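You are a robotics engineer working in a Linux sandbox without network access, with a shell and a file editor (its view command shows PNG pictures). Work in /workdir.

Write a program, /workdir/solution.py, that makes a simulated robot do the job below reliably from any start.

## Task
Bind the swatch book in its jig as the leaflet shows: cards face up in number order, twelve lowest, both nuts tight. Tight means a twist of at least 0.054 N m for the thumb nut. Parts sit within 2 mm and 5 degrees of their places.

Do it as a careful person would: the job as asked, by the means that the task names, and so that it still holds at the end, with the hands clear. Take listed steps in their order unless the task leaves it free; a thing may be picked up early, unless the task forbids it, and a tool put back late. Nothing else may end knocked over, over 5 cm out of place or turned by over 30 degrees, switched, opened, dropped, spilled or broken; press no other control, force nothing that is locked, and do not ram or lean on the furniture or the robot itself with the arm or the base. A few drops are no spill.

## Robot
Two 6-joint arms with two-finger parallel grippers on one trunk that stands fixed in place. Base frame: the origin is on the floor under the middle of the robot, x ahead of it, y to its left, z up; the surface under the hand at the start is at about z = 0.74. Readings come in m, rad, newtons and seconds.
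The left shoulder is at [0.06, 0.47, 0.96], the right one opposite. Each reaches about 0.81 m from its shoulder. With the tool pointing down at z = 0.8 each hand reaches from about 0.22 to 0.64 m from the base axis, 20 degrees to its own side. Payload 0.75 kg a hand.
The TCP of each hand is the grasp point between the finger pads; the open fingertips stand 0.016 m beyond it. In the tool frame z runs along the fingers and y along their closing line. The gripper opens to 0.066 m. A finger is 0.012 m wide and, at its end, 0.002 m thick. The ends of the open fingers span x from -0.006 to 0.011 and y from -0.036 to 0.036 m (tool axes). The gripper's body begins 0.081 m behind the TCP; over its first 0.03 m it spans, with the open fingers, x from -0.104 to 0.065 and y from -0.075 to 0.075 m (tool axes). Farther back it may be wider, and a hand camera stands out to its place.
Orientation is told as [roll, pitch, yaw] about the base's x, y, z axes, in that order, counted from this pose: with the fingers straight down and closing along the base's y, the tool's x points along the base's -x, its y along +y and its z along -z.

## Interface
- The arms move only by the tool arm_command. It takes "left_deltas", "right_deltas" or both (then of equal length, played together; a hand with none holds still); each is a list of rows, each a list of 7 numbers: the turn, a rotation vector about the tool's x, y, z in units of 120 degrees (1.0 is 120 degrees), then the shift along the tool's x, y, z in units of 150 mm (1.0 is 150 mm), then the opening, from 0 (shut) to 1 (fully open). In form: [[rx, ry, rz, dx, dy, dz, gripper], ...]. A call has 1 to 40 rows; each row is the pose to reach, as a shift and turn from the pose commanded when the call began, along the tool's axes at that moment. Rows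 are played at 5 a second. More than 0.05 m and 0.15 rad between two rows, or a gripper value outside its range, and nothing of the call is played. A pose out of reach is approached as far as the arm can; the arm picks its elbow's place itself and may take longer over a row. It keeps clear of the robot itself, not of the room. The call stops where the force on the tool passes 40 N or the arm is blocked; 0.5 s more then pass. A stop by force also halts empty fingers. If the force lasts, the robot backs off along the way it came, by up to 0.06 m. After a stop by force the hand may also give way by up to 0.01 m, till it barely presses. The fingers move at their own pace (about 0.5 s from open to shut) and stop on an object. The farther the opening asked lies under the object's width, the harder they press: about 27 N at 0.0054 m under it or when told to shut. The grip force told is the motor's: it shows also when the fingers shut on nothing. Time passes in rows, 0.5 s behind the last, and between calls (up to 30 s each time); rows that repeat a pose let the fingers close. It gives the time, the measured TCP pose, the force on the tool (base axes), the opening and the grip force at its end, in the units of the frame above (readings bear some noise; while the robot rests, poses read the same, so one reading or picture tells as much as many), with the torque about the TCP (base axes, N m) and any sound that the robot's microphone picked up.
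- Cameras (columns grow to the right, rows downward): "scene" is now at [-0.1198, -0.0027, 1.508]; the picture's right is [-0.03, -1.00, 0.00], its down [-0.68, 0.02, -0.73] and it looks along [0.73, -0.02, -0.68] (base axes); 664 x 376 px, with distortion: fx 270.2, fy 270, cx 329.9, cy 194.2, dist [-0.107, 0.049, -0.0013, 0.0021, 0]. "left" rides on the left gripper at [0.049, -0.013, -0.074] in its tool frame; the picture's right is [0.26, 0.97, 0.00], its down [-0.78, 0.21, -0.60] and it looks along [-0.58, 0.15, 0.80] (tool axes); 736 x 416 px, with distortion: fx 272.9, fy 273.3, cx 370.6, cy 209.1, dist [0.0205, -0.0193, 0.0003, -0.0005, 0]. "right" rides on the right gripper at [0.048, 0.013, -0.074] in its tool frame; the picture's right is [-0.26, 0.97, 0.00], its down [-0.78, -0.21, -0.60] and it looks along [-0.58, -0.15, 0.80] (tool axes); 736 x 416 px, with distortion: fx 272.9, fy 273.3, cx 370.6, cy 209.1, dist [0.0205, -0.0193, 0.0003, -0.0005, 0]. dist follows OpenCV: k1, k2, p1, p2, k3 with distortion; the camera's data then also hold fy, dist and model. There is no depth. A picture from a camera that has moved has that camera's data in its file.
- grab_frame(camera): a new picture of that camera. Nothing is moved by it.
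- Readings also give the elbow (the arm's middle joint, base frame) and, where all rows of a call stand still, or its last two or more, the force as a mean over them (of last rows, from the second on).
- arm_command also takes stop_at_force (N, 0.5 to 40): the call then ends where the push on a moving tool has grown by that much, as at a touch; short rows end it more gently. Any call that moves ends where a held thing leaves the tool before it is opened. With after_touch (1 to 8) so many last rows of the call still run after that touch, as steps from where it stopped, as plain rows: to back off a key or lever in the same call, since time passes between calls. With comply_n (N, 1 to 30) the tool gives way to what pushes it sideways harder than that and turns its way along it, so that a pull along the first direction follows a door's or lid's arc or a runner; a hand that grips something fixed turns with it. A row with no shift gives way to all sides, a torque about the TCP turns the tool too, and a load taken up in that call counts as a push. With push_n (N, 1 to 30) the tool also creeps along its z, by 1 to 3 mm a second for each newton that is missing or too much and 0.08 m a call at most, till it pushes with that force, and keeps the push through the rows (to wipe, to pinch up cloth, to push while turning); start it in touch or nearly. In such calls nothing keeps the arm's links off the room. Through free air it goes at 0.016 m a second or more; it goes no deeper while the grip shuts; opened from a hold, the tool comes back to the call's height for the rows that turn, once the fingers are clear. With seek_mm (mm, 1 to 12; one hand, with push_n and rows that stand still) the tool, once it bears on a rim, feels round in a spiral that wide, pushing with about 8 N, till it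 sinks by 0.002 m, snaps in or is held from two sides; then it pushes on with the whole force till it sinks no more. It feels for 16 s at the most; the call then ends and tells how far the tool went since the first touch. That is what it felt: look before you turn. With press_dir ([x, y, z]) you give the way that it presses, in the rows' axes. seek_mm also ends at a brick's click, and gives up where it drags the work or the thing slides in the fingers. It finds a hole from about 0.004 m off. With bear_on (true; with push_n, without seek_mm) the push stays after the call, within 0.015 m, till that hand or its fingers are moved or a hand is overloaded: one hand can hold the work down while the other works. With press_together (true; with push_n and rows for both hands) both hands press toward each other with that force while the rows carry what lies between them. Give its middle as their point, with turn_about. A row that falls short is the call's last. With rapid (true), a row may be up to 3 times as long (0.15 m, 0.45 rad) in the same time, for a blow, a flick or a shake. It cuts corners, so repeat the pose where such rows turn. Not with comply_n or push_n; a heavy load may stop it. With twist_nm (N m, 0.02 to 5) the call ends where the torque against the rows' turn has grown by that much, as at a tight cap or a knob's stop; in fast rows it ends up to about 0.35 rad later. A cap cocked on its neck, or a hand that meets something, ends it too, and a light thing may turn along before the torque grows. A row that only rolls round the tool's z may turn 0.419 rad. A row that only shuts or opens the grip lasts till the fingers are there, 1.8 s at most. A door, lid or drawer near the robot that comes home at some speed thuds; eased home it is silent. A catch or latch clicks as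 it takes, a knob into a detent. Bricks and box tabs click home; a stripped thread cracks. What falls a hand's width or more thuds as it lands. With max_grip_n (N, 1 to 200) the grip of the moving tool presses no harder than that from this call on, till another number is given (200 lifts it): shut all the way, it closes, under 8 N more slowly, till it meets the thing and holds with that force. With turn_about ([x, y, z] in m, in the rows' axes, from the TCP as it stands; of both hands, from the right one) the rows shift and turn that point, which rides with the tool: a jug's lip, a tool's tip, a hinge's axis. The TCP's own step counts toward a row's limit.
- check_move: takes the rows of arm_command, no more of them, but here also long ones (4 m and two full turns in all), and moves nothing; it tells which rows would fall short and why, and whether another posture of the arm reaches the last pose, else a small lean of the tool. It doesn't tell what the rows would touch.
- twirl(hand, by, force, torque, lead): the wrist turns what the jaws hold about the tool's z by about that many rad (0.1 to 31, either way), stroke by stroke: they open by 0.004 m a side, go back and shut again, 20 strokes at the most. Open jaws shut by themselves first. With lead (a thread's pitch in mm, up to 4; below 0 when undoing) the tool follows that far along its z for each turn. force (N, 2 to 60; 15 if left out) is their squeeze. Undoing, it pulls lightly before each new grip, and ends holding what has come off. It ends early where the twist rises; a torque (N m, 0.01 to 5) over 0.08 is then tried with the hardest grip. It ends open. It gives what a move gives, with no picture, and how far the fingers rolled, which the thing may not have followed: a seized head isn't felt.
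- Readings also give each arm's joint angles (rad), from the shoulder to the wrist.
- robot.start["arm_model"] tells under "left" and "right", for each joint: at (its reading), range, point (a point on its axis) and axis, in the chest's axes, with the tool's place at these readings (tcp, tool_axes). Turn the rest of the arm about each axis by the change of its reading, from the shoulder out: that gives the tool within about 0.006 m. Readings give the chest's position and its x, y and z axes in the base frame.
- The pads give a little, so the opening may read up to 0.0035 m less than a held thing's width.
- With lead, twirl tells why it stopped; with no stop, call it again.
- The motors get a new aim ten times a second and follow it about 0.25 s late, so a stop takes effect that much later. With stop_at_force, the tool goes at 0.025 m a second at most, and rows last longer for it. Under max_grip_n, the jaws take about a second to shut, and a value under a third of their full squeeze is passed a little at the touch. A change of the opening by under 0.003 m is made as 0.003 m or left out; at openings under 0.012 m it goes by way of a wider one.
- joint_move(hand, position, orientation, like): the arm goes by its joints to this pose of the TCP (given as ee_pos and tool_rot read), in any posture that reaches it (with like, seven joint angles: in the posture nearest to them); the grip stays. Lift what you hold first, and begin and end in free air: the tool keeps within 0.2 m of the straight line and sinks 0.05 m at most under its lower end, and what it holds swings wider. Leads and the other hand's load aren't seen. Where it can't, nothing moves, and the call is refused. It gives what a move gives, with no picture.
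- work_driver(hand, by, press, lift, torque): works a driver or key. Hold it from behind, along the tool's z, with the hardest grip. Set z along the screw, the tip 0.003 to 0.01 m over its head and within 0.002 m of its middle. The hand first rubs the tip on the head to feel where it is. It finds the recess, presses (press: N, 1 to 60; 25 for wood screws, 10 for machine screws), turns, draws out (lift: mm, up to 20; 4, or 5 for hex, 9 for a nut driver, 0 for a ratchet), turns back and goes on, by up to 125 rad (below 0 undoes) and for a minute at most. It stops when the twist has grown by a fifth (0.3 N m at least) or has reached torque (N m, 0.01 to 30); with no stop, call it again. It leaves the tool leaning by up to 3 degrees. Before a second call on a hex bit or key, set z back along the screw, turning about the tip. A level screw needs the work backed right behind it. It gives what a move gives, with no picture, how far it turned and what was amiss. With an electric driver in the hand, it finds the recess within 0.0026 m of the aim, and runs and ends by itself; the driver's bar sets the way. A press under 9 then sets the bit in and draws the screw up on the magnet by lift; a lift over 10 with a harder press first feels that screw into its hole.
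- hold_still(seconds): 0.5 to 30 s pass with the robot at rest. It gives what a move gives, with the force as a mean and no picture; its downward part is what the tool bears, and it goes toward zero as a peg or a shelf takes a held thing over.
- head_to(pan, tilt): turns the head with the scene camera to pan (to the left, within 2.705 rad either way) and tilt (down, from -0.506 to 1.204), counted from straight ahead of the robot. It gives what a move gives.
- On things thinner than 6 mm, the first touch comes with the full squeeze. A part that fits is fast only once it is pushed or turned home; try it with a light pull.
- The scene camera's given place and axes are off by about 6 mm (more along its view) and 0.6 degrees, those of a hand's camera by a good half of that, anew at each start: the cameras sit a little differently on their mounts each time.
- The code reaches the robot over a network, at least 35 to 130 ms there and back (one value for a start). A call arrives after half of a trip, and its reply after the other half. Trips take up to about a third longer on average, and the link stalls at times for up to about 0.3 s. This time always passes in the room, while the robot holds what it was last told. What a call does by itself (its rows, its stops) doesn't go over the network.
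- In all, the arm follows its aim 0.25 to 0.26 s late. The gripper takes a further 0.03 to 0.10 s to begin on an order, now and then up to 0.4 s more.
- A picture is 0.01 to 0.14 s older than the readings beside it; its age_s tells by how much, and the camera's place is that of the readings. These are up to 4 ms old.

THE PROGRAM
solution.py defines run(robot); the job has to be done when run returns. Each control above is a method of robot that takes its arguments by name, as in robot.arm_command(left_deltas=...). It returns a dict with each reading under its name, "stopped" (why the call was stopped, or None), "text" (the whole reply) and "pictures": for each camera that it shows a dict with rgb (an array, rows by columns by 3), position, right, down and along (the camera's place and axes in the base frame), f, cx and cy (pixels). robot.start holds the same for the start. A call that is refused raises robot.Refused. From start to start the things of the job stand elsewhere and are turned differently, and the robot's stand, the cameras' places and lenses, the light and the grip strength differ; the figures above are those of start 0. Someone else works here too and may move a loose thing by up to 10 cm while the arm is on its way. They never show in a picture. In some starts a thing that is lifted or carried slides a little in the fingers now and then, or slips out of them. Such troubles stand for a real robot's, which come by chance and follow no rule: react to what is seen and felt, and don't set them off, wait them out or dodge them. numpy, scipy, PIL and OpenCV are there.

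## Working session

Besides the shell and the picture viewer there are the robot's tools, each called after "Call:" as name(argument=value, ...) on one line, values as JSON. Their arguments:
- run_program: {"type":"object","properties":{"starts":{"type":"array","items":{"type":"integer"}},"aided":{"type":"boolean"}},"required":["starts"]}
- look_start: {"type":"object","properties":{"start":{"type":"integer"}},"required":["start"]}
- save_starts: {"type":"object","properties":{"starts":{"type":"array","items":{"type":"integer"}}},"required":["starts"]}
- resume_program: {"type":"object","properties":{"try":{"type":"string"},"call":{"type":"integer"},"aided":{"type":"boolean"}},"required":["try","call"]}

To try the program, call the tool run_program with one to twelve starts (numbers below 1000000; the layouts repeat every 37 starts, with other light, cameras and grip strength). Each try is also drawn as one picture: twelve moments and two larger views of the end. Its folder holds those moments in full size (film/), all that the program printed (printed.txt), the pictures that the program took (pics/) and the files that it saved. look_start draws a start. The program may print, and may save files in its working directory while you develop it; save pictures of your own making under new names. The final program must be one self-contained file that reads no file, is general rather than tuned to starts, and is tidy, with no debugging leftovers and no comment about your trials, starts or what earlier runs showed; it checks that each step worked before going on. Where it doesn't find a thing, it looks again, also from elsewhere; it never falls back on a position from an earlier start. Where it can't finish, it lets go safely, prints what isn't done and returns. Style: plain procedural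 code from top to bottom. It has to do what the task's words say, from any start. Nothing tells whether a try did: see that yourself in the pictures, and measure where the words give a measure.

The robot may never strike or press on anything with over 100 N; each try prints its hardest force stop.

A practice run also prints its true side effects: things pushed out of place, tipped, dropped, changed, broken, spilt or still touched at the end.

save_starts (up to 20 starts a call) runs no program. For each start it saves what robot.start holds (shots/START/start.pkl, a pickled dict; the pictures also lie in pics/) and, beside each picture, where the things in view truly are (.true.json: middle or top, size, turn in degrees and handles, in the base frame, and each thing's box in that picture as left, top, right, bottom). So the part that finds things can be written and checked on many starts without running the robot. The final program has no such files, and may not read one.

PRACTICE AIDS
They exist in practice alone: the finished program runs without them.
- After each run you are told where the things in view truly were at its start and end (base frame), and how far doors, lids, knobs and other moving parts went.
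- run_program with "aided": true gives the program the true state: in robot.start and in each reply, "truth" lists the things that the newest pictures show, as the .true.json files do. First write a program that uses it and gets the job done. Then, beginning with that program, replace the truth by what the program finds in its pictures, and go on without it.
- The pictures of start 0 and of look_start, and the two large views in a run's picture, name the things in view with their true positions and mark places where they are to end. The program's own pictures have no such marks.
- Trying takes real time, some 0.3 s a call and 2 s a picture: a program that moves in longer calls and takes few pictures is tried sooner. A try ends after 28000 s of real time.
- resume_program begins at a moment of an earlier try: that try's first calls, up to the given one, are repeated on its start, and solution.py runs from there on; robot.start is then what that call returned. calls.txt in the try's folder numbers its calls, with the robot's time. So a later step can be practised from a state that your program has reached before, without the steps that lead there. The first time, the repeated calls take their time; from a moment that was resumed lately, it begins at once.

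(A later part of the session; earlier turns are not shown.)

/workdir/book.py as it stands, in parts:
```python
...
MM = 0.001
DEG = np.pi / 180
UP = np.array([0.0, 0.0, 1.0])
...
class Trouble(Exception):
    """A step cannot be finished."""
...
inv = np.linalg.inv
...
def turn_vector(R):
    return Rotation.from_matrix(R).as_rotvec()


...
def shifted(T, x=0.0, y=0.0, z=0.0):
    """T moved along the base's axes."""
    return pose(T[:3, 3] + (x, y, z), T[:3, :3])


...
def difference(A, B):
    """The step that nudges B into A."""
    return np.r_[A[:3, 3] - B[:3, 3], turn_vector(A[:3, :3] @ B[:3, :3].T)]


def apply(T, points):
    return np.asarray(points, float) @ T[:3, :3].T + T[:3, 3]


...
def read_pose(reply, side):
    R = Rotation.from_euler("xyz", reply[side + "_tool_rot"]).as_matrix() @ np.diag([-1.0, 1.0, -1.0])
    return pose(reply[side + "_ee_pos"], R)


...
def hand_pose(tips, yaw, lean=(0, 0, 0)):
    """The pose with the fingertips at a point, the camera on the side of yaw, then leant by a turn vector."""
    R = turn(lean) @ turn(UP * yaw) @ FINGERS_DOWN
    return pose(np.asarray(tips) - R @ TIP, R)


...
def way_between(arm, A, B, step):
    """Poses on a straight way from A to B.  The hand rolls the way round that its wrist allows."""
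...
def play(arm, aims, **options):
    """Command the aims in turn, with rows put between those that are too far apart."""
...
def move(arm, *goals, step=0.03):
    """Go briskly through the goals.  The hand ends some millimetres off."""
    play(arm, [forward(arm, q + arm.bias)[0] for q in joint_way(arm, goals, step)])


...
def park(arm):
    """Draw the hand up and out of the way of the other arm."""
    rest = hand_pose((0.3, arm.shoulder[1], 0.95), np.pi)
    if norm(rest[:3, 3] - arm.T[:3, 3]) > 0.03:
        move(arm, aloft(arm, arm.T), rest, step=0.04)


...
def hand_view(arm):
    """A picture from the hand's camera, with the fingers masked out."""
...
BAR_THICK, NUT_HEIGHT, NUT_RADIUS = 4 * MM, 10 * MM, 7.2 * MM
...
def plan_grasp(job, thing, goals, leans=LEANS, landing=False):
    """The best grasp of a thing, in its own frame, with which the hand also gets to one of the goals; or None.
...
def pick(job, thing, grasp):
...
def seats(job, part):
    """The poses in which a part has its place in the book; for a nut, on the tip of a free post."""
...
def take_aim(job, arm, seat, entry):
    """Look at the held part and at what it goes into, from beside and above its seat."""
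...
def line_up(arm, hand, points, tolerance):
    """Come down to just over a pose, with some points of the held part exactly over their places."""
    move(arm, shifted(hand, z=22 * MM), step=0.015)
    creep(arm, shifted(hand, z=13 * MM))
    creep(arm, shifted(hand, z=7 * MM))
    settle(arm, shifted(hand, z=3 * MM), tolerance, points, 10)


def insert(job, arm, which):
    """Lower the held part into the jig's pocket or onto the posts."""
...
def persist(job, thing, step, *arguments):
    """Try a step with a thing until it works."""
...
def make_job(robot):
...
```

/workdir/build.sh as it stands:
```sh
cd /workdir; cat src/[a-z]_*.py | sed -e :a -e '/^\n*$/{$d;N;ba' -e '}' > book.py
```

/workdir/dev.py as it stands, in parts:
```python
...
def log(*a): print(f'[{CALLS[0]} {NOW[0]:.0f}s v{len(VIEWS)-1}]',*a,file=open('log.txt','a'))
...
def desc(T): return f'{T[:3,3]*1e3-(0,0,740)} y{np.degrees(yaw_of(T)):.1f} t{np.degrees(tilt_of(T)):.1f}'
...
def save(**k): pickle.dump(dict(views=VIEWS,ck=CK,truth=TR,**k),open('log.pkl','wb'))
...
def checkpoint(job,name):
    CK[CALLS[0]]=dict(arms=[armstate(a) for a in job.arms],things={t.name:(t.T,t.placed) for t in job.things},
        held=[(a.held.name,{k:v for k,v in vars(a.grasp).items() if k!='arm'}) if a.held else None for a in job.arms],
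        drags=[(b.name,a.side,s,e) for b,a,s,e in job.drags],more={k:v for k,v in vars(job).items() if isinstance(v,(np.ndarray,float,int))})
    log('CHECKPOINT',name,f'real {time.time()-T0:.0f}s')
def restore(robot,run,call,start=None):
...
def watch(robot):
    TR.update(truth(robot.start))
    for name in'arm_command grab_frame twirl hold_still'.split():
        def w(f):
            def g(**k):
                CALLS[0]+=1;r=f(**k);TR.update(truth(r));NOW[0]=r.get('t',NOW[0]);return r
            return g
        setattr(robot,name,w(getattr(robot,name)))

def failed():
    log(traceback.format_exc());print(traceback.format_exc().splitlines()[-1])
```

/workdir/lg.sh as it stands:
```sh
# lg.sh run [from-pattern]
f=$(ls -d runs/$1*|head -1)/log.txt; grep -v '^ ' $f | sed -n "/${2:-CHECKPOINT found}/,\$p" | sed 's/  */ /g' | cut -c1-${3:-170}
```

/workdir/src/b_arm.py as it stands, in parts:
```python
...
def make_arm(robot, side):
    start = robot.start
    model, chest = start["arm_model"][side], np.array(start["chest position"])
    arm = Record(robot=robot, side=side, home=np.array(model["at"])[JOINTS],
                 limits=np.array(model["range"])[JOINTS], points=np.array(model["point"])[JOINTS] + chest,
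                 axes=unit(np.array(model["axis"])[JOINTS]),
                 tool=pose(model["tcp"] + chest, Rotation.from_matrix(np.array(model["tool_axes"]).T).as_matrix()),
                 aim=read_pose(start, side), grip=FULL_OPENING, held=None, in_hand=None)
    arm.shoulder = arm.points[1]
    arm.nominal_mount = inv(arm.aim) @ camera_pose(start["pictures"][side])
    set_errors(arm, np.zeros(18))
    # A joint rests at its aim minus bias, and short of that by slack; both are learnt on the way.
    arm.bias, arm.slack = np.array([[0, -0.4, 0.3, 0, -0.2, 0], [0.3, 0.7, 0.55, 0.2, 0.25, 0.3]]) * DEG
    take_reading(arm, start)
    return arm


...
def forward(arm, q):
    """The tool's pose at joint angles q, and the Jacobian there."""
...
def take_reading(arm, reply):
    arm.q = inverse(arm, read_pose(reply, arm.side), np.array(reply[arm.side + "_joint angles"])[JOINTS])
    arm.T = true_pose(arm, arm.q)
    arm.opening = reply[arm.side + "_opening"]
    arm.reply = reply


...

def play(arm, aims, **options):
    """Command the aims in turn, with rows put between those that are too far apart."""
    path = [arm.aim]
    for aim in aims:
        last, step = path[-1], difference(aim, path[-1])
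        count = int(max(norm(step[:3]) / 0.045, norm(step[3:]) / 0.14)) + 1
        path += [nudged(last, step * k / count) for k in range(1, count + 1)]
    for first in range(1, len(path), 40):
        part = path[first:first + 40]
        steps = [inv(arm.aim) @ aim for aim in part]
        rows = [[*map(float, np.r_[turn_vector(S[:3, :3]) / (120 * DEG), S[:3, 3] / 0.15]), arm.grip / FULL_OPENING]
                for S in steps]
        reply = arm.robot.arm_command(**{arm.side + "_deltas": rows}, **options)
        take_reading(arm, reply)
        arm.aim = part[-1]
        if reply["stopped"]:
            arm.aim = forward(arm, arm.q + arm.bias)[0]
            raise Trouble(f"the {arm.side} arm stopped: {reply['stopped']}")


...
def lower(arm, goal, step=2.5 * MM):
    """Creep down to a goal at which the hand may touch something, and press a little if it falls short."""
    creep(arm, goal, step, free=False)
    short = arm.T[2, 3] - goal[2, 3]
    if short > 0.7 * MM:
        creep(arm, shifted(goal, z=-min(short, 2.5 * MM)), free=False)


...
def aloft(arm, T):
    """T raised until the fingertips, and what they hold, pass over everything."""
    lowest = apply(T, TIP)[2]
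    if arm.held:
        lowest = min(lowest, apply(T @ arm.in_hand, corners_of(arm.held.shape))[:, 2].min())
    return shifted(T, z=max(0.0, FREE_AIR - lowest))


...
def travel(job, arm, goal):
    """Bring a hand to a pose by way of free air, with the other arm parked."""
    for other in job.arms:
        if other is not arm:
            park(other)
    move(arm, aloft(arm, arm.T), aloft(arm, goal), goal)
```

```bash
cd /workdir && cat > tr.sh <<'EOF'
# tr.sh run [before] [width]: the lines before each trouble
f=$(ls -d runs/$1*|head -1)/log.txt; grep -v '^ ' $f | grep -v CHECKPOINT | sed 's/  */ /g; s/ true .*//; s/stopped in row . (.* hand): //; s/; the commanded.*//' | grep -B${2:-3} --no-group-separator -E 'TROUBLE|Error|book.Trouble' | cut -c1-${3:-130}
EOF
sh tr.sh 017_start27 3 | sed -n '9,$p'; echo; sh tr.sh 017_start20 2; echo; sh tr.sh 017_start17 3 | head -12
```

```text
[535 907s v106] settle 15 calls [ -9.08 -14.98 48.63]
[538 931s v106] lower 3 [ -9.78 -14.98 36.73]
[539 931s v107] inhand s1.00/1.00/0.62 d [-0.1 0.06 3.98] [ 0.55 -2.91 0.17] open 55.4 F8.3
[540 933s v107] TROUBLE the card 2 does not go into its place
[549 956s v109] TAKE card 2 right cost3.2 lean25 at [-5. 0. -4.01] w56 o66
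[551 965s v110] sight card 2 True s1.00/1.00/1.00 [ 403.38 -115.13 17.52] y87.7 t0.5 d [-0.47 -0.26 1.21]
[560 991s v110] lower 2 [ 5.14 2.6 12.93]
[561 996s v110] TROUBLE the fingers have missed the card 2
[567 1008s v112] TAKE card 2 right cost3.2 lean25 at [-5. 0. -4.01] w56 o66
[569 1017s v113] sight card 2 True s1.00/1.00/1.00 [ 403.4 -114.96 17.44] y87.6 t0.4 d [-0. 0.17 0.35]
[578 1036s v113] lower 2 [1.94 1.74 7.87]
[579 1042s v113] TROUBLE the fingers have missed the card 2
[594 1073s v115] lower 1 [1.23 1.18 0.05]
[595 1074s v115] held [ 1.5 0.73 -0.6 ] open 7.7
[604 1087s v117] close card 2 True s1.00/1.00/0.86 [ 408.64 -113.75 15.24] y87.5 t12.6
[604 1087s v117] TROUBLE there is no way to take the card 2
[608 1112s v119] close card 2 True s1.00/1.00/0.87 [ 408.8 -113.79 14.91] y87.5 t12.3
[608 1112s v119] TROUBLE there is no way to take the card 2
[643 1195s v124] inhand s0.99/0.99/0.52 d [-0.22 0.03 0.25] [-0.09 -0.51 0.07] open 55.3 F8.1
[646 1199s v125] inhand s0.95/0.95/0.54 d [-0.94 -0.06 1.41] [-0.6 -2.63 -0.12] open 55.3 F9.0
[646 1199s v125] posts d [-0.04 0.07 0.04] y92.6
[648 1202s v125] TROUBLE the right arm stopped: the held thing left the tool
[814 1430s v151] inhand s0.96/0.96/0.50 d [0.08 0.01 0.13] [-0.06 -0.18 -0.01] open 17.2 F16.6
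[816 1432s v151] lower 2 [0.59 0.16 0.65]
[819 1435s v152] sight spine bar False s0.64/0.64/0.87 [406.71 117.71 73.81] y92.3 t0.0 d [0. 0. 0.]
[819 1435s v152] TROUBLE the spine bar does not lie flat in its place
[850 1484s v158] settle 9 calls [ 0.03 0.06 -0.48]
[852 1487s v158] lower 2 [ 0.34 -0.8 -0.58]
[853 1487s v159] inhand s0.48/0.48/0.77 d [0. 0. 0.] [0. 0. 0.] open 55.4 F16.4
[853 1487s v159] TROUBLE the hand does not show the spine bar as it should
[871 1518s v164] lower 2 [-0.71 0.94 2.29]
[872 1524s v164] held [ 0.04 -1.99 1.49] open 14.6
[875 1527s v165] inhand s0.00/0.21/0.37 d [0. 0. 0.] [0. 0. 0.] open 0.0 F12.7
[875 1527s v165] TROUBLE the hand does not show the spine bar as it should

[126 234s v50] lower 2 [-0.15 1.4 0.75]
[127 235s v50] held [-0.17 1.64 0.68] open 39.8
[129 238s v50] TROUBLE the right arm stopped: the held thing left the tool
[184 324s v60] lower 1 [-1.1 1.15 -0.3 ]
[185 326s v60] held [-1.61 0.66 -1.73] open 55.5
[187 329s v60] TROUBLE the left arm stopped: the held thing left the tool
[307 501s v79] lower 1 [-3.47 -2.88 -1.78]
[308 503s v79] held [-2.81 -2.49 -2.05] open 55.5
[310 507s v79] TROUBLE the left arm stopped: the held thing left the tool
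[380 618s v92] lower 1 [-0.73 0.25 -0.5 ]
[381 620s v92] held [-1.25 0.21 -1.01] open 55.4
[382 622s v92] TROUBLE the left arm stopped: the held thing left the tool
[463 744s v103] inhand s0.97/0.97/0.62 d [ 0. 0.03 -0.43] [-0.02 1.97 0.09] open 55.4 F8.4
[466 747s v104] inhand s0.98/0.98/0.62 d [-0.01 -0.05 0.11] [ 0.02 -0.13 -0.08] open 55.4 F8.5
[466 747s v104] TROUBLE the posts are not where they were
[476 772s v107] sight card 5 True s1.00/1.00/0.99 [ 474.34 -284.68 17.31] y86.9 t0.2 d [ 0.12 -0.59 0.27]
[484 782s v107] lower 1 [ 0.74 0.28 -3.92]
[485 787s v107] TROUBLE the fingers have missed the card 5
[550 878s v116] lower 1 [-2.88 0.84 -3.6 ]
[551 879s v116] held [-0.95 -0.02 -3.83] open 55.4
[553 884s v116] TROUBLE the left arm stopped: the held thing left the tool
[609 968s v127] sight card 2 True s1.00/1.00/0.64 [ 395.9 -129.44 17.48] y86.3 t0.5 d [1.48 4.89 0.48]
[617 977s v127] lower 1 [ 3.69 0.71 -3.63]
[618 983s v127] TROUBLE the fingers have missed the card 2
[667 1049s v134] inhand s0.98/0.98/0.62 d [ 0.03 0.04 -0.94] [0.21 6.14 0.21] open 55.5 F9.1
[670 1052s v135] inhand s0.93/0.93/0.62 d [-0.01 -0.01 -0.08] [-0.15 0.29 -0.04] open 55.4 F9.6
[670 1052s v135] TROUBLE the posts are not where they were
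[678 1070s v137] TAKE right board right cost1.0 lean0 at [ -30. -123. 2.] w8 o26
[687 1095s v137] lower 1 [23.2 13.54 -0.56]
[688 1096s v137] TROUBLE the fingers have missed the right board
[694 1105s v139] TAKE right board right cost1.0 lean0 at [ -30. -123. 2.] w8 o26
[703 1128s v139] lower 1 [24.43 9.18 -0.62]
[704 1130s v139] TROUBLE the fingers have missed the right board
[719 1162s v141] lower 1 [23.39 12.42 -0.72]
[720 1164s v141] Traceback (most recent call last):
book.Trouble: the fingers have missed the right board

[438 698s v110] TAKE card 3 left cost1.2 lean0 at [25. 0. -6.] w56 o66
[440 702s v111] sight card 3 True s1.00/1.00/0.93 [233.63 361. 16.86] y95.0 t0.2 d [-0.54 -0.61 -0.14]
[449 737s v111] lower 2 [17.49 -9.91 56.54]
[450 742s v111] TROUBLE the fingers have missed the card 3
[456 751s v113] TAKE card 3 left cost1.1 lean0 at [25. 0. -6.] w56 o66
[458 756s v114] sight card 3 True s1.00/1.00/0.93 [233.8 360.72 16.86] y95.0 t0.2 d [-0.06 -0.53 0.19]
[467 805s v114] lower 2 [10.61 -5.96 62.43]
[468 809s v114] TROUBLE the fingers have missed the card 3
[474 818s v116] TAKE card 3 left cost1.1 lean0 at [25. 0. -6.] w56 o66
[476 824s v117] sight card 3 True s1.00/1.00/0.95 [233.58 361.28 16.9 ] y94.9 t0.2 d [-0.11 0.12 -0.25]
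[485 877s v117] lower 2 [14.81 -9.34 68.07]
[486 881s v117] TROUBLE the fingers have missed the card 3
```

```bash
cd /workdir && ls runs/017_start17 | head; sed -n '441,450p' runs/017_start17/calls.txt | cut -c1-400; python - <<'EOF'
import pickle,numpy as np
np.set_printoptions(precision=0,suppress=True)
for run,idx in (('017_start17',(110,111,114)),('017_start27',range(99,116)),('017_start20',(103,104,107,127,134,135,137))):
    L=pickle.load(open(f'runs/{run}/log.pkl','rb'))
    for k in idx:
        v=L['views'][k];print(run,k,v['side'],v['tag'],np.degrees(v['q']),v['tool'][:3,3]*1e3)
S=pickle.load(open('shots/0/start.pkl','rb'))
print(np.degrees(S['arm_model']['right']['range']).tolist())
EOF
```

```text
calls.txt
film
film.png
log.pkl
log.txt
pics
printed.txt
solution.py
441 703.3 s arm_command
442 706.1 s arm_command
443 710.0 s arm_command
444 713.8 s arm_command
445 717.9 s arm_command
446 722.2 s arm_command
447 726.5 s arm_command
448 731.1 s arm_command
449 736.8 s arm_command
450 741.5 s arm_command
017_start17 110 left insert [ 52.  46.  60.   2.  75. -38.] [388.  31. 843.]
017_start17 111 left take_hold [ 26.  -6. 153.   3.  32. -58.] [237. 376. 813.]
017_start17 114 left take_hold [ 25. -18. 151.   3.  44. -58.] [238. 380. 862.]
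017_start27 99 right take_hold [ 34.  28. 106.  41.  35. 102.] [ 397. -142.  809.]
017_start27 100 right fit_in_hand [ 55.  44.  65.  23.  52. 139.] [352.  64. 856.]
017_start27 101 right fit_in_hand [ 49.  52.  55.  24.  57. 132.] [407.  50. 825.]
017_start27 102 right fit_in_hand [ 57.  50.  53.  16.  63. 145.] [349.  70. 844.]
017_start27 103 right fit_in_hand [ 50.  57.  45.  18.  66. 138.] [406.  50. 825.]
017_start27 104 right fit_in_hand [ 58.  58.  34.  11.  80. 149.] [349.  78. 861.]
017_start27 105 right fit_in_hand [ 52.  67.  24.  12.  83. 144.] [408.  52. 821.]
017_start27 106 right fit_in_hand [ 60.  60.  27.   7.  89. 152.] [340.  70. 879.]
017_start27 107 right fit_in_hand [ 54.  59.  31.   7.  85. 146.] [397.  38. 863.]
017_start27 108 right close_look [45. 24. 81.  5. 73. 33.] [ 384. -124.  930.]
017_start27 109 right close_look [ 43.  26.  83.   5.  69. -34.] [ 401. -131.  911.]
017_start27 110 right take_hold [ 35.  27. 101.  40.  39. 105.] [ 409. -122.  838.]
017_start27 111 right close_look [45. 27. 84.  5. 68. 33.] [ 386. -121.  897.]
017_start27 112 right close_look [ 43.  27.  83.   5.  68. -34.] [ 399. -131.  896.]
017_start27 113 right take_hold [ 35.  28. 101.  38.  38. 107.] [ 408. -123.  831.]
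017_start27 114 right close_look [45. 27. 84.  5. 67. 33.] [ 386. -120.  892.]
017_start27 115 right close_look [ 41.  31.  78.   5.  70. -35.] [ 423. -127.  890.]
017_start20 103 right fit_in_hand [ 55.  67.  21.   4.  83. 140.] [411.  58. 841.]
017_start20 104 right fit_in_hand [ 61.  67.  19.   2.  87. 147.] [350.  83. 851.]
017_start20 107 right take_hold [ 13.  30. 105.  33.  43.  77.] [ 469. -295.  795.]
017_start20 127 right take_hold [ 37.  28. 108.  24.  35. 107.] [ 391. -166.  799.]
017_start20 134 right fit_in_hand [ 54.  62.  35.   8.  72. 137.] [411.  55. 821.]
017_start20 135 right fit_in_hand [ 59.  67.  16.   4.  87. 144.] [374.  80. 869.]
017_start20 137 right close_look [ 39.  36.  76.  -1.  67. -41.] [ 461. -152.  859.]
[[-175.00021824019274, 175.00021824019274], [-103.99986122537625, 69.99997270451807], [0.0, 0.0], [2.000195662801704, 178.00022525549772], [-175.00021824019274, 175.00021824019274], [-105.00024553567467, 125.99972168501448], [-175.00021824019274, 175.00021824019274]]
```

```bash
cd /workdir && grep CHECKPOINT runs/017_start17/log.txt | tail -2; cat > solution.py <<'EOF'
import sys,os
sys.path.insert(0,'/workdir')
from dev import *
def rows_to(arm,T):
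    S=inv(arm.aim)@T
    return [[*map(float, np.r_[turn_vector(S[:3, :3]) / (120 * DEG), S[:3, 3] / 0.15]), 1.0]]
def run(robot):
    job=make_job(robot);arm=job.arms[0]
    move(arm,hand_pose((.3,.36,.86),np.pi/2))
    for z in (.8,.755):
        r=robot.check_move(left_deltas=rows_to(arm,hand_pose((.233,.385,z),np.pi/2)));print({k:v for k,v in r.items() if k!='pictures'})
    move(arm,hand_pose((.233,.385,.86),np.pi/2));print(arm.reply['text'][:600])
    move(arm,hand_pose((.233,.385,.77),np.pi/2));print(arm.reply['text'][:600], arm.T[:3,3])
    play(arm,[arm.aim]);print(arm.reply['text'][:300], arm.T[:3,3])
    move(arm,hand_pose((.4,.385,.86),np.pi/2));print(arm.reply['text'][:300], arm.T[:3,3])
    play(arm,[hand_pose((.75,.385,.86),np.pi/2)]);print(arm.reply['text'][:600], arm.T[:3,3])
    play(arm,[arm.aim]);print(arm.reply['text'][:300], arm.T[:3,3]);print(list(arm.reply))
EOF
```

```text
[412 658s v106] CHECKPOINT card 5 real 692s
[438 698s v110] CHECKPOINT card 4 real 756s
```

Call:
run_program(starts=[17])

```text
start 17: the program ran to its end; ended at 13 s after 9 calls; force stops 0; side effects: none; picture: runs/018_start17/film.png
truly, at the start (base frame, m): binding jig middle [0.385, 0.01, 0.757], turned -90.0 degrees; back cover middle [0.536, -0.329, 0.776], turned -80.0 degrees; lemon yellow swatch card middle [0.406, 0.227, 0.755], turned -85.0 degrees; ochre swatch card middle [0.33, -0.189, 0.755], turned -92.0 degrees; orange swatch card middle [0.23, 0.362, 0.755], turned -85.0 degrees; scarlet swatch card middle [0.488, 0.234, 0.755], turned -85.0 degrees; rose swatch card middle [0.408, -0.341, 0.755], turned -92.0 degrees; violet swatch card middle [0.312, 0.369, 0.755], turned -85.0 degrees; ultramarine swatch card middle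 [0.326, -0.339, 0.755], turned -92.0 degrees; turquoise swatch card middle [0.393, 0.376, 0.755], turned -85.0 degrees; sap green swatch card middle [0.243, 0.212, 0.755], turned -85.0 degrees; burnt sienna swatch card middle [0.412, -0.191, 0.755], turned -92.0 degrees; slate grey swatch card middle [0.475, 0.383, 0.755], turned -85.0 degrees; lamp black swatch card middle [0.325, 0.22, 0.755], turned -85.0 degrees; front cover middle [0.494, -0.194, 0.755], turned -92.0 degrees; spine bar middle [0.492, -0.059, 0.742], turned 98.0 degrees
truly, at the end (base frame, m): binding jig middle [0.385, 0.01, 0.757], turned -90.0 degrees; back cover middle [0.536, -0.329, 0.776], turned -80.0 degrees; lemon yellow swatch card middle [0.406, 0.227, 0.755], turned -85.0 degrees; ochre swatch card middle [0.33, -0.189, 0.755], turned -92.0 degrees; orange swatch card middle [0.23, 0.362, 0.755], turned -85.0 degrees; scarlet swatch card middle [0.488, 0.234, 0.755], turned -85.0 degrees; rose swatch card middle [0.408, -0.341, 0.755], turned -92.0 degrees; violet swatch card middle [0.312, 0.369, 0.755], turned -85.0 degrees; ultramarine swatch card middle [0.326, -0.339, 0.755], turned -92.0 degrees; turquoise swatch card middle [0.393, 0.376, 0.755], turned -85.0 degrees; sap green swatch card middle [0.243, 0.212, 0.755], turned -85.0 degrees; burnt sienna swatch card middle [0.412, -0.191, 0.755], turned -92.0 degrees; slate grey swatch card middle [0.475, 0.383, 0.755], turned -85.0 degrees; lamp black swatch card middle [0.325, 0.22, 0.755], turned -85.0 degrees; front cover middle [0.494, -0.194, 0.755], turned -92.0 degrees; spine bar middle [0.492, -0.059, 0.742], turned 98.0 degrees

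left_opening: 0.066
left_gripper_force: 0.0
left_joint angles: [0.483, -0.024, 0.0, 2.67, 0.009, 0.468, -1.089]
left_elbow: [0.1061, 0.446, 1.261]
left hand out of reach, approached as far as the arm can: row 4 (row 4: the arm would meet the robot's body; short by 0.009 m and 0.0 rad)
right_ee_pos: [0.3433, -0.0777, 0.9977]
right_tool_rot: [-0.018, 0.014, 0.005]
right_force: [1.2, 1.4, 0.2]
right_ft_torque: [-0.07, -0.01, -0.07]
right_opening: 0.0 [0.24 0.38 0.8 ]
t: 8.0
left_ee_pos: [0.2368, 0.3759, 0.7973]
left_tool_rot: [0.023, -0.018, -1.565]
left_force: [1.9, -0.5, 2.3]
left_mean force: [1.82, 0.34, 3.49]
left_ft_torque: [0.0, 0.07, 0.02]
left_opening: 0.066
left_gripper_force: 0.0
left_joint angles: [0.485, -0.023, 0.0, 2.67, 0.009, 0.466, -1.089]
left_ [0.24 0.38 0.8 ]
t: 10.0
left_ee_pos: [0.3953, 0.3776, 0.8844]
left_tool_rot: [0.007, -0.014, -1.571]
left_force: [-7.4, 1.7, -0.2]
left_ft_torque: [-0.09, -0.04, 0.1]
left_opening: 0.066
left_gripper_force: 0.1
left_joint angles: [0.264, 0.124, 0.0, 2.035, 0.012, 0.974, -1.316]
left_elbow: [0.1528, 0.445, 1.25]
rig [0.4  0.38 0.88]
t: 12.0
left_ee_pos: [0.6427, 0.3786, 0.8793]
left_tool_rot: [-0.017, -0.012, -1.571]
left_force: [-3.6, 0.1, -0.4]
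left_ft_torque: [-0.02, 0.1, 0.05]
left_opening: 0.066
left_gripper_force: 0.1
left_joint angles: [0.152, 1.115, 0.0, 0.319, 0.014, 1.723, -1.419]
left_elbow: [0.3521, 0.426, 1.0379]
left hand out of reach, approached as far as the arm can: row 6 (row 6: the arm is stretched; short by 0.02 m and 0.0 rad)
right_ee_pos: [0.3433, -0.0779, 0.9976]
right_tool_rot: [-0.018, 0.014, 0.005]
right_force: [2.0, 1.0, 1.1]
right_ft_torque: [-0.06, 0.03, 0.0]
right_opening: 0.066
right_gripper [0.64 0.38 0.88]
t: 12.8
left_ee_pos: [0.6469, 0.3781, 0.8864]
left_tool_rot: [0.009, -0.016, -1.571]
left_force: [3.4, -0.8, 0.8]
left_mean force: [3.58, -1.02, 0.61]
left_ft_torque: [-0.06, -0.1, 0.07]
left_opening: 0.066
left_gripper_force: 0.0
left_joint angles: [0.15, 1.121, 0.0, 0.286, 0.014, 1.724, -1.419]
le [0.65 0.38 0.89]
['stopped', 'text', 't', 'left_ee_pos', 'left_tool_rot', 'left_force', 'left_mean force', 'left_ft_torque', 'left_opening', 'left_gripper_force', 'left_joint angles', 'left_elbow', 'right_ee_pos', 'right_tool_rot', 'right_force', 'right_mean force', 'right_ft_torque', 'right_opening', 'right_gripper_force', 'right_joint angles', 'right_elbow', "left joints allow a turn about the tool's z of", 'chest position', 'chest axes', 'head pan, tilt', 'pictures']
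```

```bash
cd /workdir && head -2 runs/018_start17/printed.txt | cut -c1-900
```

```text
{'stopped': None, 'text': 'every row is in reach', 'every row is in reach': ''}
{'stopped': None, 'text': "left hand would fall short: row 1 (row 1: the arm would meet the robot's body; short by 0.004 m and 0.0 rad; no clear posture reaches the last pose from here; it does with the tool turned by [0.0, 0.262, 0.0] rad about the base axes)", 'left hand would fall short': "row 1 (row 1: the arm would meet the robot's body; short by 0.004 m and 0.0 rad; no clear posture reaches the last pose from here; it does with the tool turned by [0.0, 0.262, 0.0] rad about the base axes)"}
```

```bash
cd /workdir && cat > solution.py <<'EOF'
import sys,os
sys.path.insert(0,'/workdir')
from dev import *
def ok(arm,T):
    way=way_between(arm,arm.aim,T,.1)
    way=way[::max(1,len(way)//8)]+[T]
    rows=[[*map(float, np.r_[turn_vector(S[:3, :3]) / (120 * DEG), S[:3, 3] / 0.15]), 1.0] for S in [inv(arm.aim)@W for W in way]]
    t=arm.robot.check_move(left_deltas=rows)['text'];return 'every' in t,t
def run(robot):
    job=make_job(robot);arm=job.arms[0];park(job.arms[1])
    move(arm,hand_pose((.35,.36,.86),np.pi))
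    for z in (.75,.85):
      for y in (0,.15,.3,.4,.47,.58):
        out=[]
        for yaw in (45,90,180,270,315):
            lo,hi=.1,.34;why=''
            for _ in range(6):
                m=(lo+hi)/2;g,t=ok(arm,hand_pose((m,y,z),yaw*DEG))
                if g: hi=m
                else: lo=m;why=t.split(': ')[2].split(';')[0][-8:]
            out.append(f'{hi:.3f} {why}')
        log(z,y,out)
EOF
```

```text
(no output)
```

Call:
run_program(starts=[17], aided=true)

```text
start 17: the program ran to its end; ended at 51 s after 362 calls; force stops 0; side effects: none; picture: runs/019_start17/film.png
truly, at the start (base frame, m): binding jig middle [0.385, 0.01, 0.757], turned -90.0 degrees; back cover middle [0.536, -0.329, 0.776], turned -80.0 degrees; lemon yellow swatch card middle [0.406, 0.227, 0.755], turned -85.0 degrees; ochre swatch card middle [0.33, -0.189, 0.755], turned -92.0 degrees; orange swatch card middle [0.23, 0.362, 0.755], turned -85.0 degrees; scarlet swatch card middle [0.488, 0.234, 0.755], turned -85.0 degrees; rose swatch card middle [0.408, -0.341, 0.755], turned -92.0 degrees; violet swatch card middle [0.312, 0.369, 0.755], turned -85.0 degrees; ultramarine swatch card middle [0.326, -0.339, 0.755], turned -92.0 degrees; turquoise swatch card middle [0.393, 0.376, 0.755], turned -85.0 degrees; sap green swatch card middle [0.243, 0.212, 0.755], turned -85.0 degrees; burnt sienna swatch card middle [0.412, -0.191, 0.755], turned -92.0 degrees; slate grey swatch card middle [0.475, 0.383, 0.755], turned -85.0 degrees; lamp black swatch card middle [0.325, 0.22, 0.755], turned -85.0 degrees; front cover middle [0.494, -0.194, 0.755], turned -92.0 degrees; spine bar middle [0.492, -0.059, 0.742], turned 98.0 degrees
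truly, at the end (base frame, m): binding jig middle [0.385, 0.01, 0.757], turned -90.0 degrees; back cover middle [0.536, -0.329, 0.776], turned -80.0 degrees; lemon yellow swatch card middle [0.406, 0.227, 0.755], turned -85.0 degrees; ochre swatch card middle [0.33, -0.189, 0.755], turned -92.0 degrees; orange swatch card middle [0.23, 0.362, 0.755], turned -85.0 degrees; scarlet swatch card middle [0.488, 0.234, 0.755], turned -85.0 degrees; rose swatch card middle [0.408, -0.341, 0.755], turned -92.0 degrees; violet swatch card middle [0.312, 0.369, 0.755], turned -85.0 degrees; ultramarine swatch card middle [0.326, -0.339, 0.755], turned -92.0 degrees; turquoise swatch card middle [0.393, 0.376, 0.755], turned -85.0 degrees; sap green swatch card middle [0.243, 0.212, 0.755], turned -85.0 degrees; burnt sienna swatch card middle [0.412, -0.191, 0.755], turned -92.0 degrees; slate grey swatch card middle [0.475, 0.383, 0.755], turned -85.0 degrees; lamp black swatch card middle [0.325, 0.22, 0.755], turned -85.0 degrees; front cover middle [0.494, -0.194, 0.755], turned -92.0 degrees; spine bar middle [0.492, -0.059, 0.742], turned 98.0 degrees
```

```bash
cd /workdir && cat runs/019_start17/log.txt
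```

```text
[0 0s v-1] 0.75 0 ["0.239 t's body", "0.235 t's body", "0.198 t's body", "0.235 t's body", '0.340 houlder)']
[0 0s v-1] 0.75 0.15 ["0.239 t's body", "0.235 t's body", "0.198 t's body", "0.235 t's body", '0.340 houlder)']
[0 0s v-1] 0.75 0.3 ["0.239 t's body", "0.235 t's body", "0.198 t's body", "0.235 t's body", "0.239 t's body"]
[0 0s v-1] 0.75 0.4 ["0.239 t's body", "0.235 t's body", "0.198 t's body", "0.239 t's body", "0.250 t's body"]
[0 0s v-1] 0.75 0.47 ["0.242 t's body", "0.242 t's body", "0.228 t's body", "0.242 t's body", "0.246 t's body"]
[0 0s v-1] 0.75 0.58 ["0.258 t's body", "0.235 t's body", "0.228 t's body", "0.235 t's body", "0.239 t's body"]
[0 0s v-1] 0.85 0 ['0.104 ', '0.104 ', '0.104 ', '0.104 ', '0.340 houlder)']
[0 0s v-1] 0.85 0.15 ['0.104 ', '0.104 ', '0.104 ', '0.104 ', '0.340 houlder)']
[0 0s v-1] 0.85 0.3 ['0.104 ', '0.104 ', '0.104 ', '0.104 ', '0.242 houlder)']
[0 0s v-1] 0.85 0.4 ["0.201 t's body", "0.198 t's body", "0.171 t's body", "0.205 t's body", "0.183 t's body"]
[0 0s v-1] 0.85 0.47 ["0.213 t's body", "0.213 t's body", "0.175 t's body", "0.213 t's body", "0.209 t's body"]
[0 0s v-1] 0.85 0.58 ['0.186 houlder)', "0.186 t's body", "0.171 t's body", "0.164 t's body", "0.183 t's body"]
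```

```bash
cd /workdir
sh tr.sh 017_start0 3 140; grep -E 'TAKE|close' runs/017_start0/log.txt | tail -12 | sed 's/  */ /g' | cut -c1-140
```

```text
[171 310s v66] inhand s0.95/0.95/0.33 d [-0.47 -0.75 -0.33] [-0.63 0.12 0.09] open 39.6 F15.8
[172 311s v66] lower 1 [-0.05 -1.16 -0.58]
[175 314s v67] sight back cover True s0.92/0.92/1.00 [ 404.48 -100.37 32.78] y88.4 t2.6 d [-0.25 -1.77 0.89]
[175 314s v67] TROUBLE the back cover does not lie flat in its place
[186 339s v70] lower 1 [-2.92 -2.99 -4.51]
[187 341s v70] held [-2.25 -2.66 -6.06] open 39.8
[190 345s v71] inhand s0.47/0.47/0.52 d [0. 0. 0.] [0. 0. 0.] open 39.8 F14.6
[190 345s v71] TROUBLE the hand does not show the back cover as it should
[531 878s v126] inhand s0.89/0.89/0.89 d [-0.05 0.03 0.06] [ 0.17 -0.04 -0.02] open 55.4 F8.1
[533 881s v126] lower 2 [ 0.74 -1.08 0.94]
[536 884s v127] sight card 1 True s0.90/0.90/0.85 [ 402.37 -100.82 66.37] y90.3 t0.1 d [ 0.47 -1.31 -0.55]
[536 884s v127] TROUBLE there is no way to take the spine bar
[545 934s v131] close spine bar False s0.70/0.70/1.00 (array([ 0.56, -0.33, 0.76]), 0.15)
[553 946s v135] close spine bar False s0.68/0.68/1.00 (array([ 0.59, -0.33, 0.76]), 0.03)
[559 957s v138] close spine bar True s0.76/0.76/1.00 [ 563.62 -326.9 16.2 ] y-1.7 t15.8
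[559 957s v138] TROUBLE there is no way to take the spine bar
[635 1120s v162] inhand s1.00/1.00/0.91 d [-0.06 0.03 0.78] [-0.23 2.1 0.02] open 55.4 F7.9
[637 1122s v162] lower 2 [0.79 0.51 1.2 ]
[640 1124s v163] sight front cover True s1.00/1.00/1.00 [403.71 -99.76 71.72] y90.0 t3.1 d [1.02 0.46 1.73]
[640 1124s v163] TROUBLE the front cover does not lie flat in its place
[646 1143s v166] sight front cover True s1.00/1.00/1.00 [403.52 -99.45 72.17] y90.1 t3.3 d [-0.27 -0.33 -0.69]
[649 1148s v166] lower 1 [0.21 1. 0.42]
[650 1150s v166] held [-0.41 -0.15 -2.06] open 55.7
[651 1152s v166] TROUBLE the right arm stopped: the held thing left the tool
[662 1180s v169] lower 1 [-0.51 -0.8 -2.25]
[663 1182s v169] held [-0.8 -0.88 -3.21] open 55.9
[666 1185s v170] inhand s1.00/1.00/0.91 d [-0.39 0.05 0.82] [-0.25 3.32 -0.19] open 55.7 F8.3
[666 1185s v170] TROUBLE the posts are not where they were
[681 1219s v173] lower 1 [-0.44 0.73 -0.36]
[682 1220s v173] held [-0.35 0.31 -1.47] open 55.7
[685 1224s v174] inhand s1.00/1.00/0.68 d [-2.28 -0.16 5.65] [ -1.81 -14.31 -0.47] open 55.7 F8.7
[685 1224s v174] TROUBLE the posts are not where they were
[693 1242s v176] close front cover False s0.12/0.36/1.00 (array([ 0.4 , -0.1 , 0.79]), 0.04)
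[697 1251s v178] close front cover False s0.03/0.13/0.90 (array([ 0.4 , -0.1 , 0.79]), 0.15)
[824 1507s v226] Traceback (most recent call last):
book.Trouble: the posts are not where they were
During handling of the above exception, another exception occurred:

Traceback (most recent call last):
book.Trouble: not found: front cover
[581 1025s v149] close spine bar False s0.61/0.61/0.51 (array([ 0.4 , -0.16, 0.8 ]), 0.03) true [323. 5. 2.] y79.0 t0
[596 1059s v156] close spine bar True s0.97/0.97/1.00 [321.24 3.15 4.98] y77.7 t2.2 true [323. 5. 2.] y79.0 t0
[596 1059s v156] TAKE spine bar left cost0.8 lean0 at [ 0. 0. -4.] w18 o32
[615 1088s v159] TAKE front cover right cost1.0 lean0 at [25. 0. -6.] w56 o66
[644 1134s v165] close front cover True s0.99/0.99/0.95 [403.79 -99.12 72.86] y90.1 t2.7 true [406. -96. 71.] y91.0 t3
[644 1134s v165] TAKE front cover right cost1.2 lean0 at [25. 0. -6.] w56 o66
[657 1164s v168] close front cover True s0.98/0.98/0.85 [403.22 -99.69 69.23] y90.0 t1.5 true [405. -97. 67.] y91.0 t0
[657 1164s v168] TAKE front cover right cost5.7 lean5 at [25. 0. -2.59] w56 o66
[674 1201s v172] close front cover True s0.95/0.95/0.95 [ 402.71 -100.53 69.62] y90.3 t2.0 true [405. -97. 67.] y91.0 t0
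[674 1201s v172] TAKE front cover right cost4.1 lean15 at [-25. 0. -1.78] w56 o66
[693 1242s v176] close front cover False s0.12/0.36/1.00 (array([ 0.4 , -0.1 , 0.79]), 0.04) true [403. -97. 44.] y90.0 t64
[697 1251s v178] close front cover False s0.03/0.13/0.90 (array([ 0.4 , -0.1 , 0.79]), 0.15) true [403. -97. 44.] y90.0 t64
```

View /workdir/runs/017_start0/film.png

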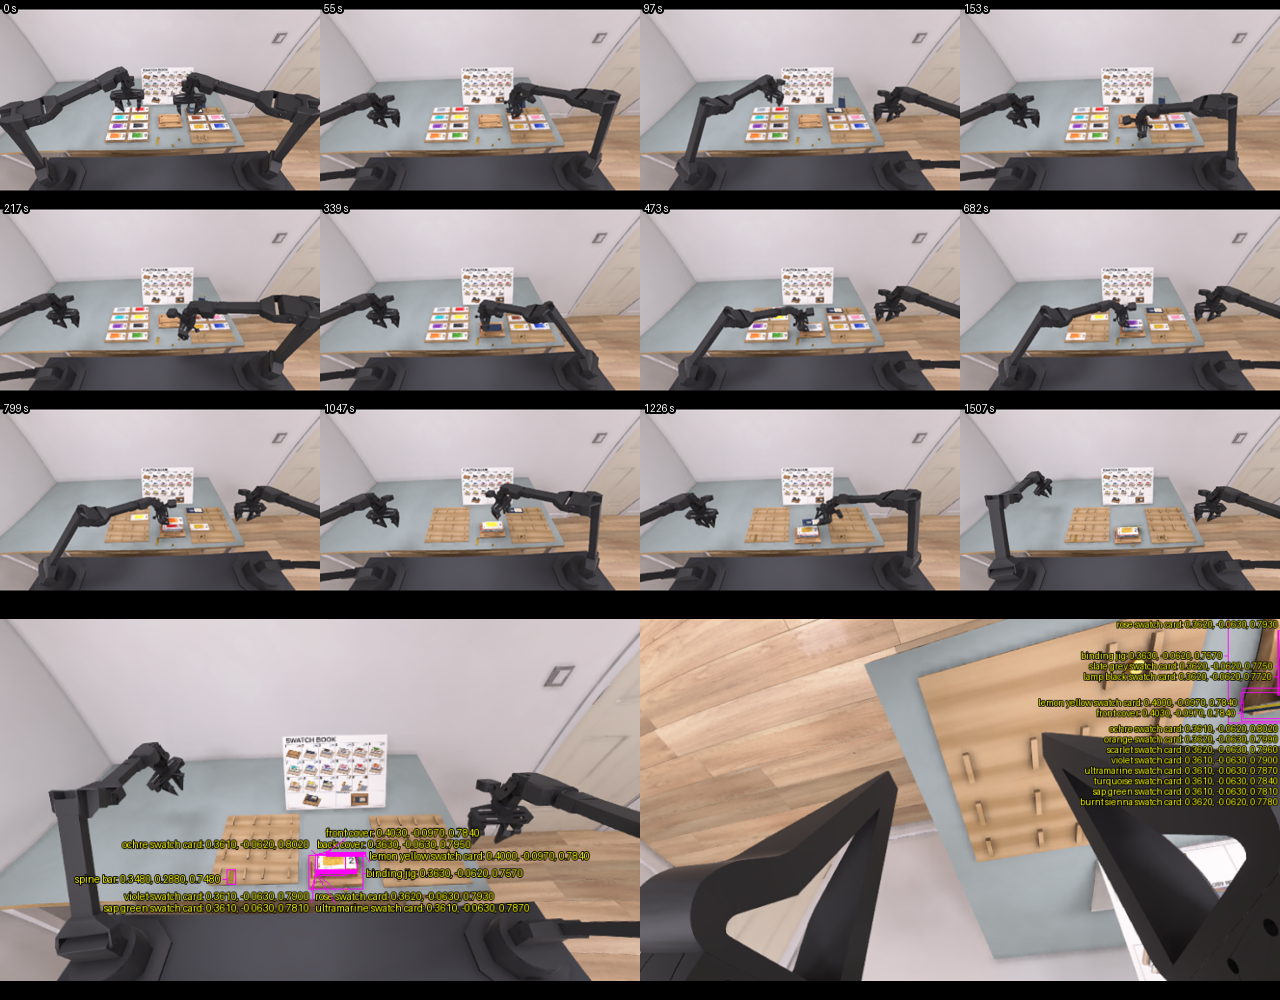

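```bash
cd /workdir && grep CHECKPOINT runs/017_start27/log.txt | tail -2; grep -E 'close .* nut' runs/017_start27/log.txt | cut -c1-120; python - <<'EOF'
p='src/b_arm.py';s=open(p).read()
s=s.replace('''        if reply["stopped"]:
            arm.aim = forward(arm, arm.q + arm.bias)[0]
            raise Trouble(f"the {arm.side} arm stopped: {reply['stopped']}")
''','''        if reply["stopped"] or "out of reach" in reply["text"]:
            lose_aim(arm)
            raise Trouble(f"the {arm.side} arm {reply['stopped'] or 'fell short'}".split(";")[0])
''')
s=s.replace('''def play(arm''','''def lose_aim(arm):
    """Estimate the commanded pose after the robot has changed it."""
    arm.aim, arm.adrift = forward(arm, arm.q + arm.bias)[0], True


def renew_aim(arm):
    """In free air, command the aim outright, so that it is known exactly again."""
    angles = Rotation.from_matrix(arm.aim[:3, :3] @ np.diag([-1.0, 1.0, -1.0])).as_euler("xyz")
    take_reading(arm, arm.robot.joint_move(hand=arm.side, position=arm.aim[:3, 3].tolist(), orientation=angles.tolist(),
                                           like=np.insert(arm.q, 2, 0.0).tolist()))
    arm.adrift = False


def play(arm''')
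s=s.replace("held=None, in_hand=None)","held=None, in_hand=None, adrift=False)")
s=s.replace('''    move(arm, aloft(arm, arm.T), aloft(arm, goal), goal)''','''    if arm.adrift:
        move(arm, aloft(arm, arm.T))
        renew_aim(arm)
    move(arm, aloft(arm, arm.T), aloft(arm, goal), goal)''')
open(p,'w').write(s)
p='dev.py';s=open(p).read()
s=s.replace("'arm_command grab_frame twirl hold_still'","'arm_command grab_frame twirl hold_still joint_move'")
open(p,'w').write(s)
EOF
sh build.sh
cat > solution.py <<'EOF'
import sys,os
sys.path.insert(0,'/workdir')
from dev import *
def short(r,side): return ' | '.join(l for l in r['text'].splitlines() if not any(l.startswith(k) for k in('left_','right_','chest','head','t:')) or l.startswith(side+'_f') or l.startswith(side+'_op'))
def run(robot):
    watch(robot);job=restore(robot,'017_start27',903)
    try:
        for a in job.arms: take_reading(a,robot.start)
        nut=job.nuts[0]
        for k in range(4):
            goals=seats(job,nut);grasp=plan_grasp(job,nut,goals,[0.0])
            log('plan',desc(nut.T),grasp and grasp.cost)
            if grasp: break
            persist(job,nut,put_aside,nut,goals,[0.0])
        pick(job,nut,grasp);arm=grasp.arm
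        take_aim(job, arm, seats(job, nut)[grasp.goal], 0.0)
        hand, points = seats(job, nut)[grasp.goal] @ inv(arm.in_hand), apply(arm.in_hand, -UP * NUT_HEIGHT)
        log('nut in hand',arm.in_hand[:3,3]*1e3)
        line_up(arm, hand, points, 0.6 * MM)
        checkpoint(job,'lined')
        lower(arm, shifted(hand, z=-3 * MM), 1.2 * MM);hand_view(arm)
        log(short(arm.reply,arm.side),desc(arm.T@arm.in_hand))
        checkpoint(job,'lowered')
        for by in (3.0,12,20,20):
            r=robot.twirl(hand=arm.side,by=by,force=15,torque=0.08,lead=0.8);take_reading(arm,r)
            log(by,short(r,arm.side),desc(arm.T@arm.in_hand),np.degrees(arm.q));hand_view(arm)
    except Exception:
        failed()
    finally:
        save()
EOF
```

```text
[797 1399s v148] CHECKPOINT front cover real 1604s
[903 1571s v171] CHECKPOINT spine bar real 2122s
[75 142s v34] close first nut True s0.95/0.95/1.00 [ 453.07 -384.26   10.57] y-0.4 t1.0 
[79 150s v36] close second nut False s0.68/0.68/1.00 (array([ 0.57, -0.18,  0.75]), 0.03) 
[87 164s v40] close second nut True s0.95/0.95/1.00 [ 280.25 -151.19   17.7 ] y-0.1 t0.8 
```

Call:
resume_program(try="017_start27", call=903, aided=true)

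```text
start 27: the program ran to its end; ended at 1618 s after 25 calls; force stops 0; side effects: none; picture: runs/020_start27/film.png
truly, at the start (base frame, m): binding jig middle [0.435, 0.06, 0.757], turned -90.0 degrees; back cover middle [0.56, -0.378, 0.77], turned 173.0 degrees; lemon yellow swatch card middle [0.474, 0.285, 0.755], turned -87.0 degrees; ochre swatch card middle [0.395, -0.127, 0.755], turned -92.0 degrees; orange swatch card middle [0.302, 0.426, 0.755], turned -87.0 degrees; scarlet swatch card middle [0.556, 0.29, 0.755], turned -87.0 degrees; rose swatch card middle [0.47, -0.28, 0.755], turned -92.0 degrees; violet swatch card middle [0.384, 0.43, 0.755], turned -87.0 degrees; ultramarine swatch card middle [0.388, -0.276, 0.755], turned -92.0 degrees; turquoise swatch card middle [0.466, 0.435, 0.755], turned -87.0 degrees; sap green swatch card middle [0.311, 0.276, 0.755], turned -87.0 degrees; burnt sienna swatch card middle [0.477, -0.13, 0.755], turned -92.0 degrees; slate grey swatch card middle [0.548, 0.439, 0.755], turned -87.0 degrees; lamp black swatch card middle [0.393, 0.28, 0.755], turned -87.0 degrees; front cover middle [0.559, -0.134, 0.755], turned -92.0 degrees; spine bar middle [0.281, 0.1, 0.742], turned -161.0 degrees
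truly, at the end (base frame, m): binding jig middle [0.408, 0.067, 0.757], turned -88.0 degrees; back cover middle [0.409, 0.067, 0.795], turned -87.0 degrees; lemon yellow swatch card middle [0.406, 0.068, 0.804], turned -89.0 degrees; ochre swatch card middle [0.411, 0.068, 0.801], turned -86.0 degrees; scarlet swatch card middle [0.409, 0.067, 0.795], turned -87.0 degrees; rose swatch card middle [0.408, 0.067, 0.793], turned -88.0 degrees; ultramarine swatch card middle [0.409, 0.067, 0.787], turned -88.0 degrees; turquoise swatch card middle [0.409, 0.067, 0.784], turned -88.0 degrees; sap green swatch card middle [0.408, 0.067, 0.781], turned -88.0 degrees; burnt sienna swatch card middle [0.408, 0.067, 0.778], turned -88.0 degrees; lamp black swatch card middle [0.409, 0.067, 0.772], turned -88.0 degrees; front cover middle [0.409, 0.067, 0.807], turned -88.0 degrees; spine bar middle [0.406, 0.121, 0.811], turned -87.0 degrees; thumb nut middle [0.416, 0.048, 0.814], turned 74.0 degrees; thumb nut middle [0.266, -0.148, 0.751], turned -97.0 degrees; cover rest middle [0.418, -0.201, 0.747], turned -93.0 degrees
book.Moved: the first nut lies a little differently
```

```bash
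cd /workdir; sh lg.sh 020 plan 420
```

```text
[903 0s v-1] plan [ 453.07 -384.26 10.57] y-0.4 t1.0 None
[903 0s v-1] TAKE first nut right cost1.4 lean25 at [ 0. 0. -5.51] w14 o28
[906 1580s v0] sight first nut True s0.90/0.90/1.00 [ 453.28 -384.31 9.94] y-0.5 t1.1 d [ 0.21 -0.05 -0.63] 
[915 1594s v0] lower 2 [3.97 3.49 0.05]
[916 1595s v0] held [-0.09 -1.8 -0.32] open 14.2
[919 1602s v1] inhand s1.00/1.00/0.53 d [-3.62 -0.9 5.08] [-0.74 -0.15 0.34] open 14.2 F13.8
[922 1607s v1] lower 1 [ 1.14 -4.64 -2.3 ]
[925 1610s v2] sight first nut True s0.83/0.83/1.00 [417.62 51.53 75.32] y91.7 t1.0 d [-1.7 -1.35 -0.6 ] 
[925 1610s v2] plan [417.62 51.53 75.32] y91.7 t1.0 6.651138583382393e-05
[925 1610s v2] TAKE first nut left cost0.0 lean0 at [ 2.68 2.25 -7.5 ] w14 o28
[928 1618s v3] sight first nut True s0.82/0.82/0.92 [415.88 47.47 78.48] y-0.3 t4.6 d [-1.74 -4.07 3.16] 
[928 1618s v3] Traceback (most recent call last):
book.Moved: the first nut lies a little differently
```

```bash
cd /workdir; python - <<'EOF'
s=open('solution.py').read()
s=s.replace('''        for a in job.arms: take_reading(a,robot.start)
''','''        for a in job.arms:
            take_reading(a,robot.start);was=read_pose(a.reply,a.side);log('plan aim',difference(a.aim,was)*[1e3,1e3,1e3,57,57,57],np.degrees(a.bias))
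            a.bias,a.slack=np.array([[0, -0.4, 0.3, 0, -0.2, 0], [0.3, 0.7, 0.55, 0.2, 0.25, 0.3]]) * DEG
            move(a,aloft(a,a.T));lose_aim(a);renew_aim(a);log('renewed',difference(a.aim,read_pose(a.reply,a.side))*[1e3,1e3,1e3,57,57,57],short(a.reply,a.side))
''')
s=s.replace("        pick(job,nut,grasp);arm=grasp.arm\n","""        persist(job,nut,lambda job:pick(job,nut,plan_grasp(job,nut,goals,[0.0])));arm=next(a for a in job.arms if a.held);grasp=arm.grasp
""")
open('solution.py','w').write(s)
EOF
```

```text
(no output)
```

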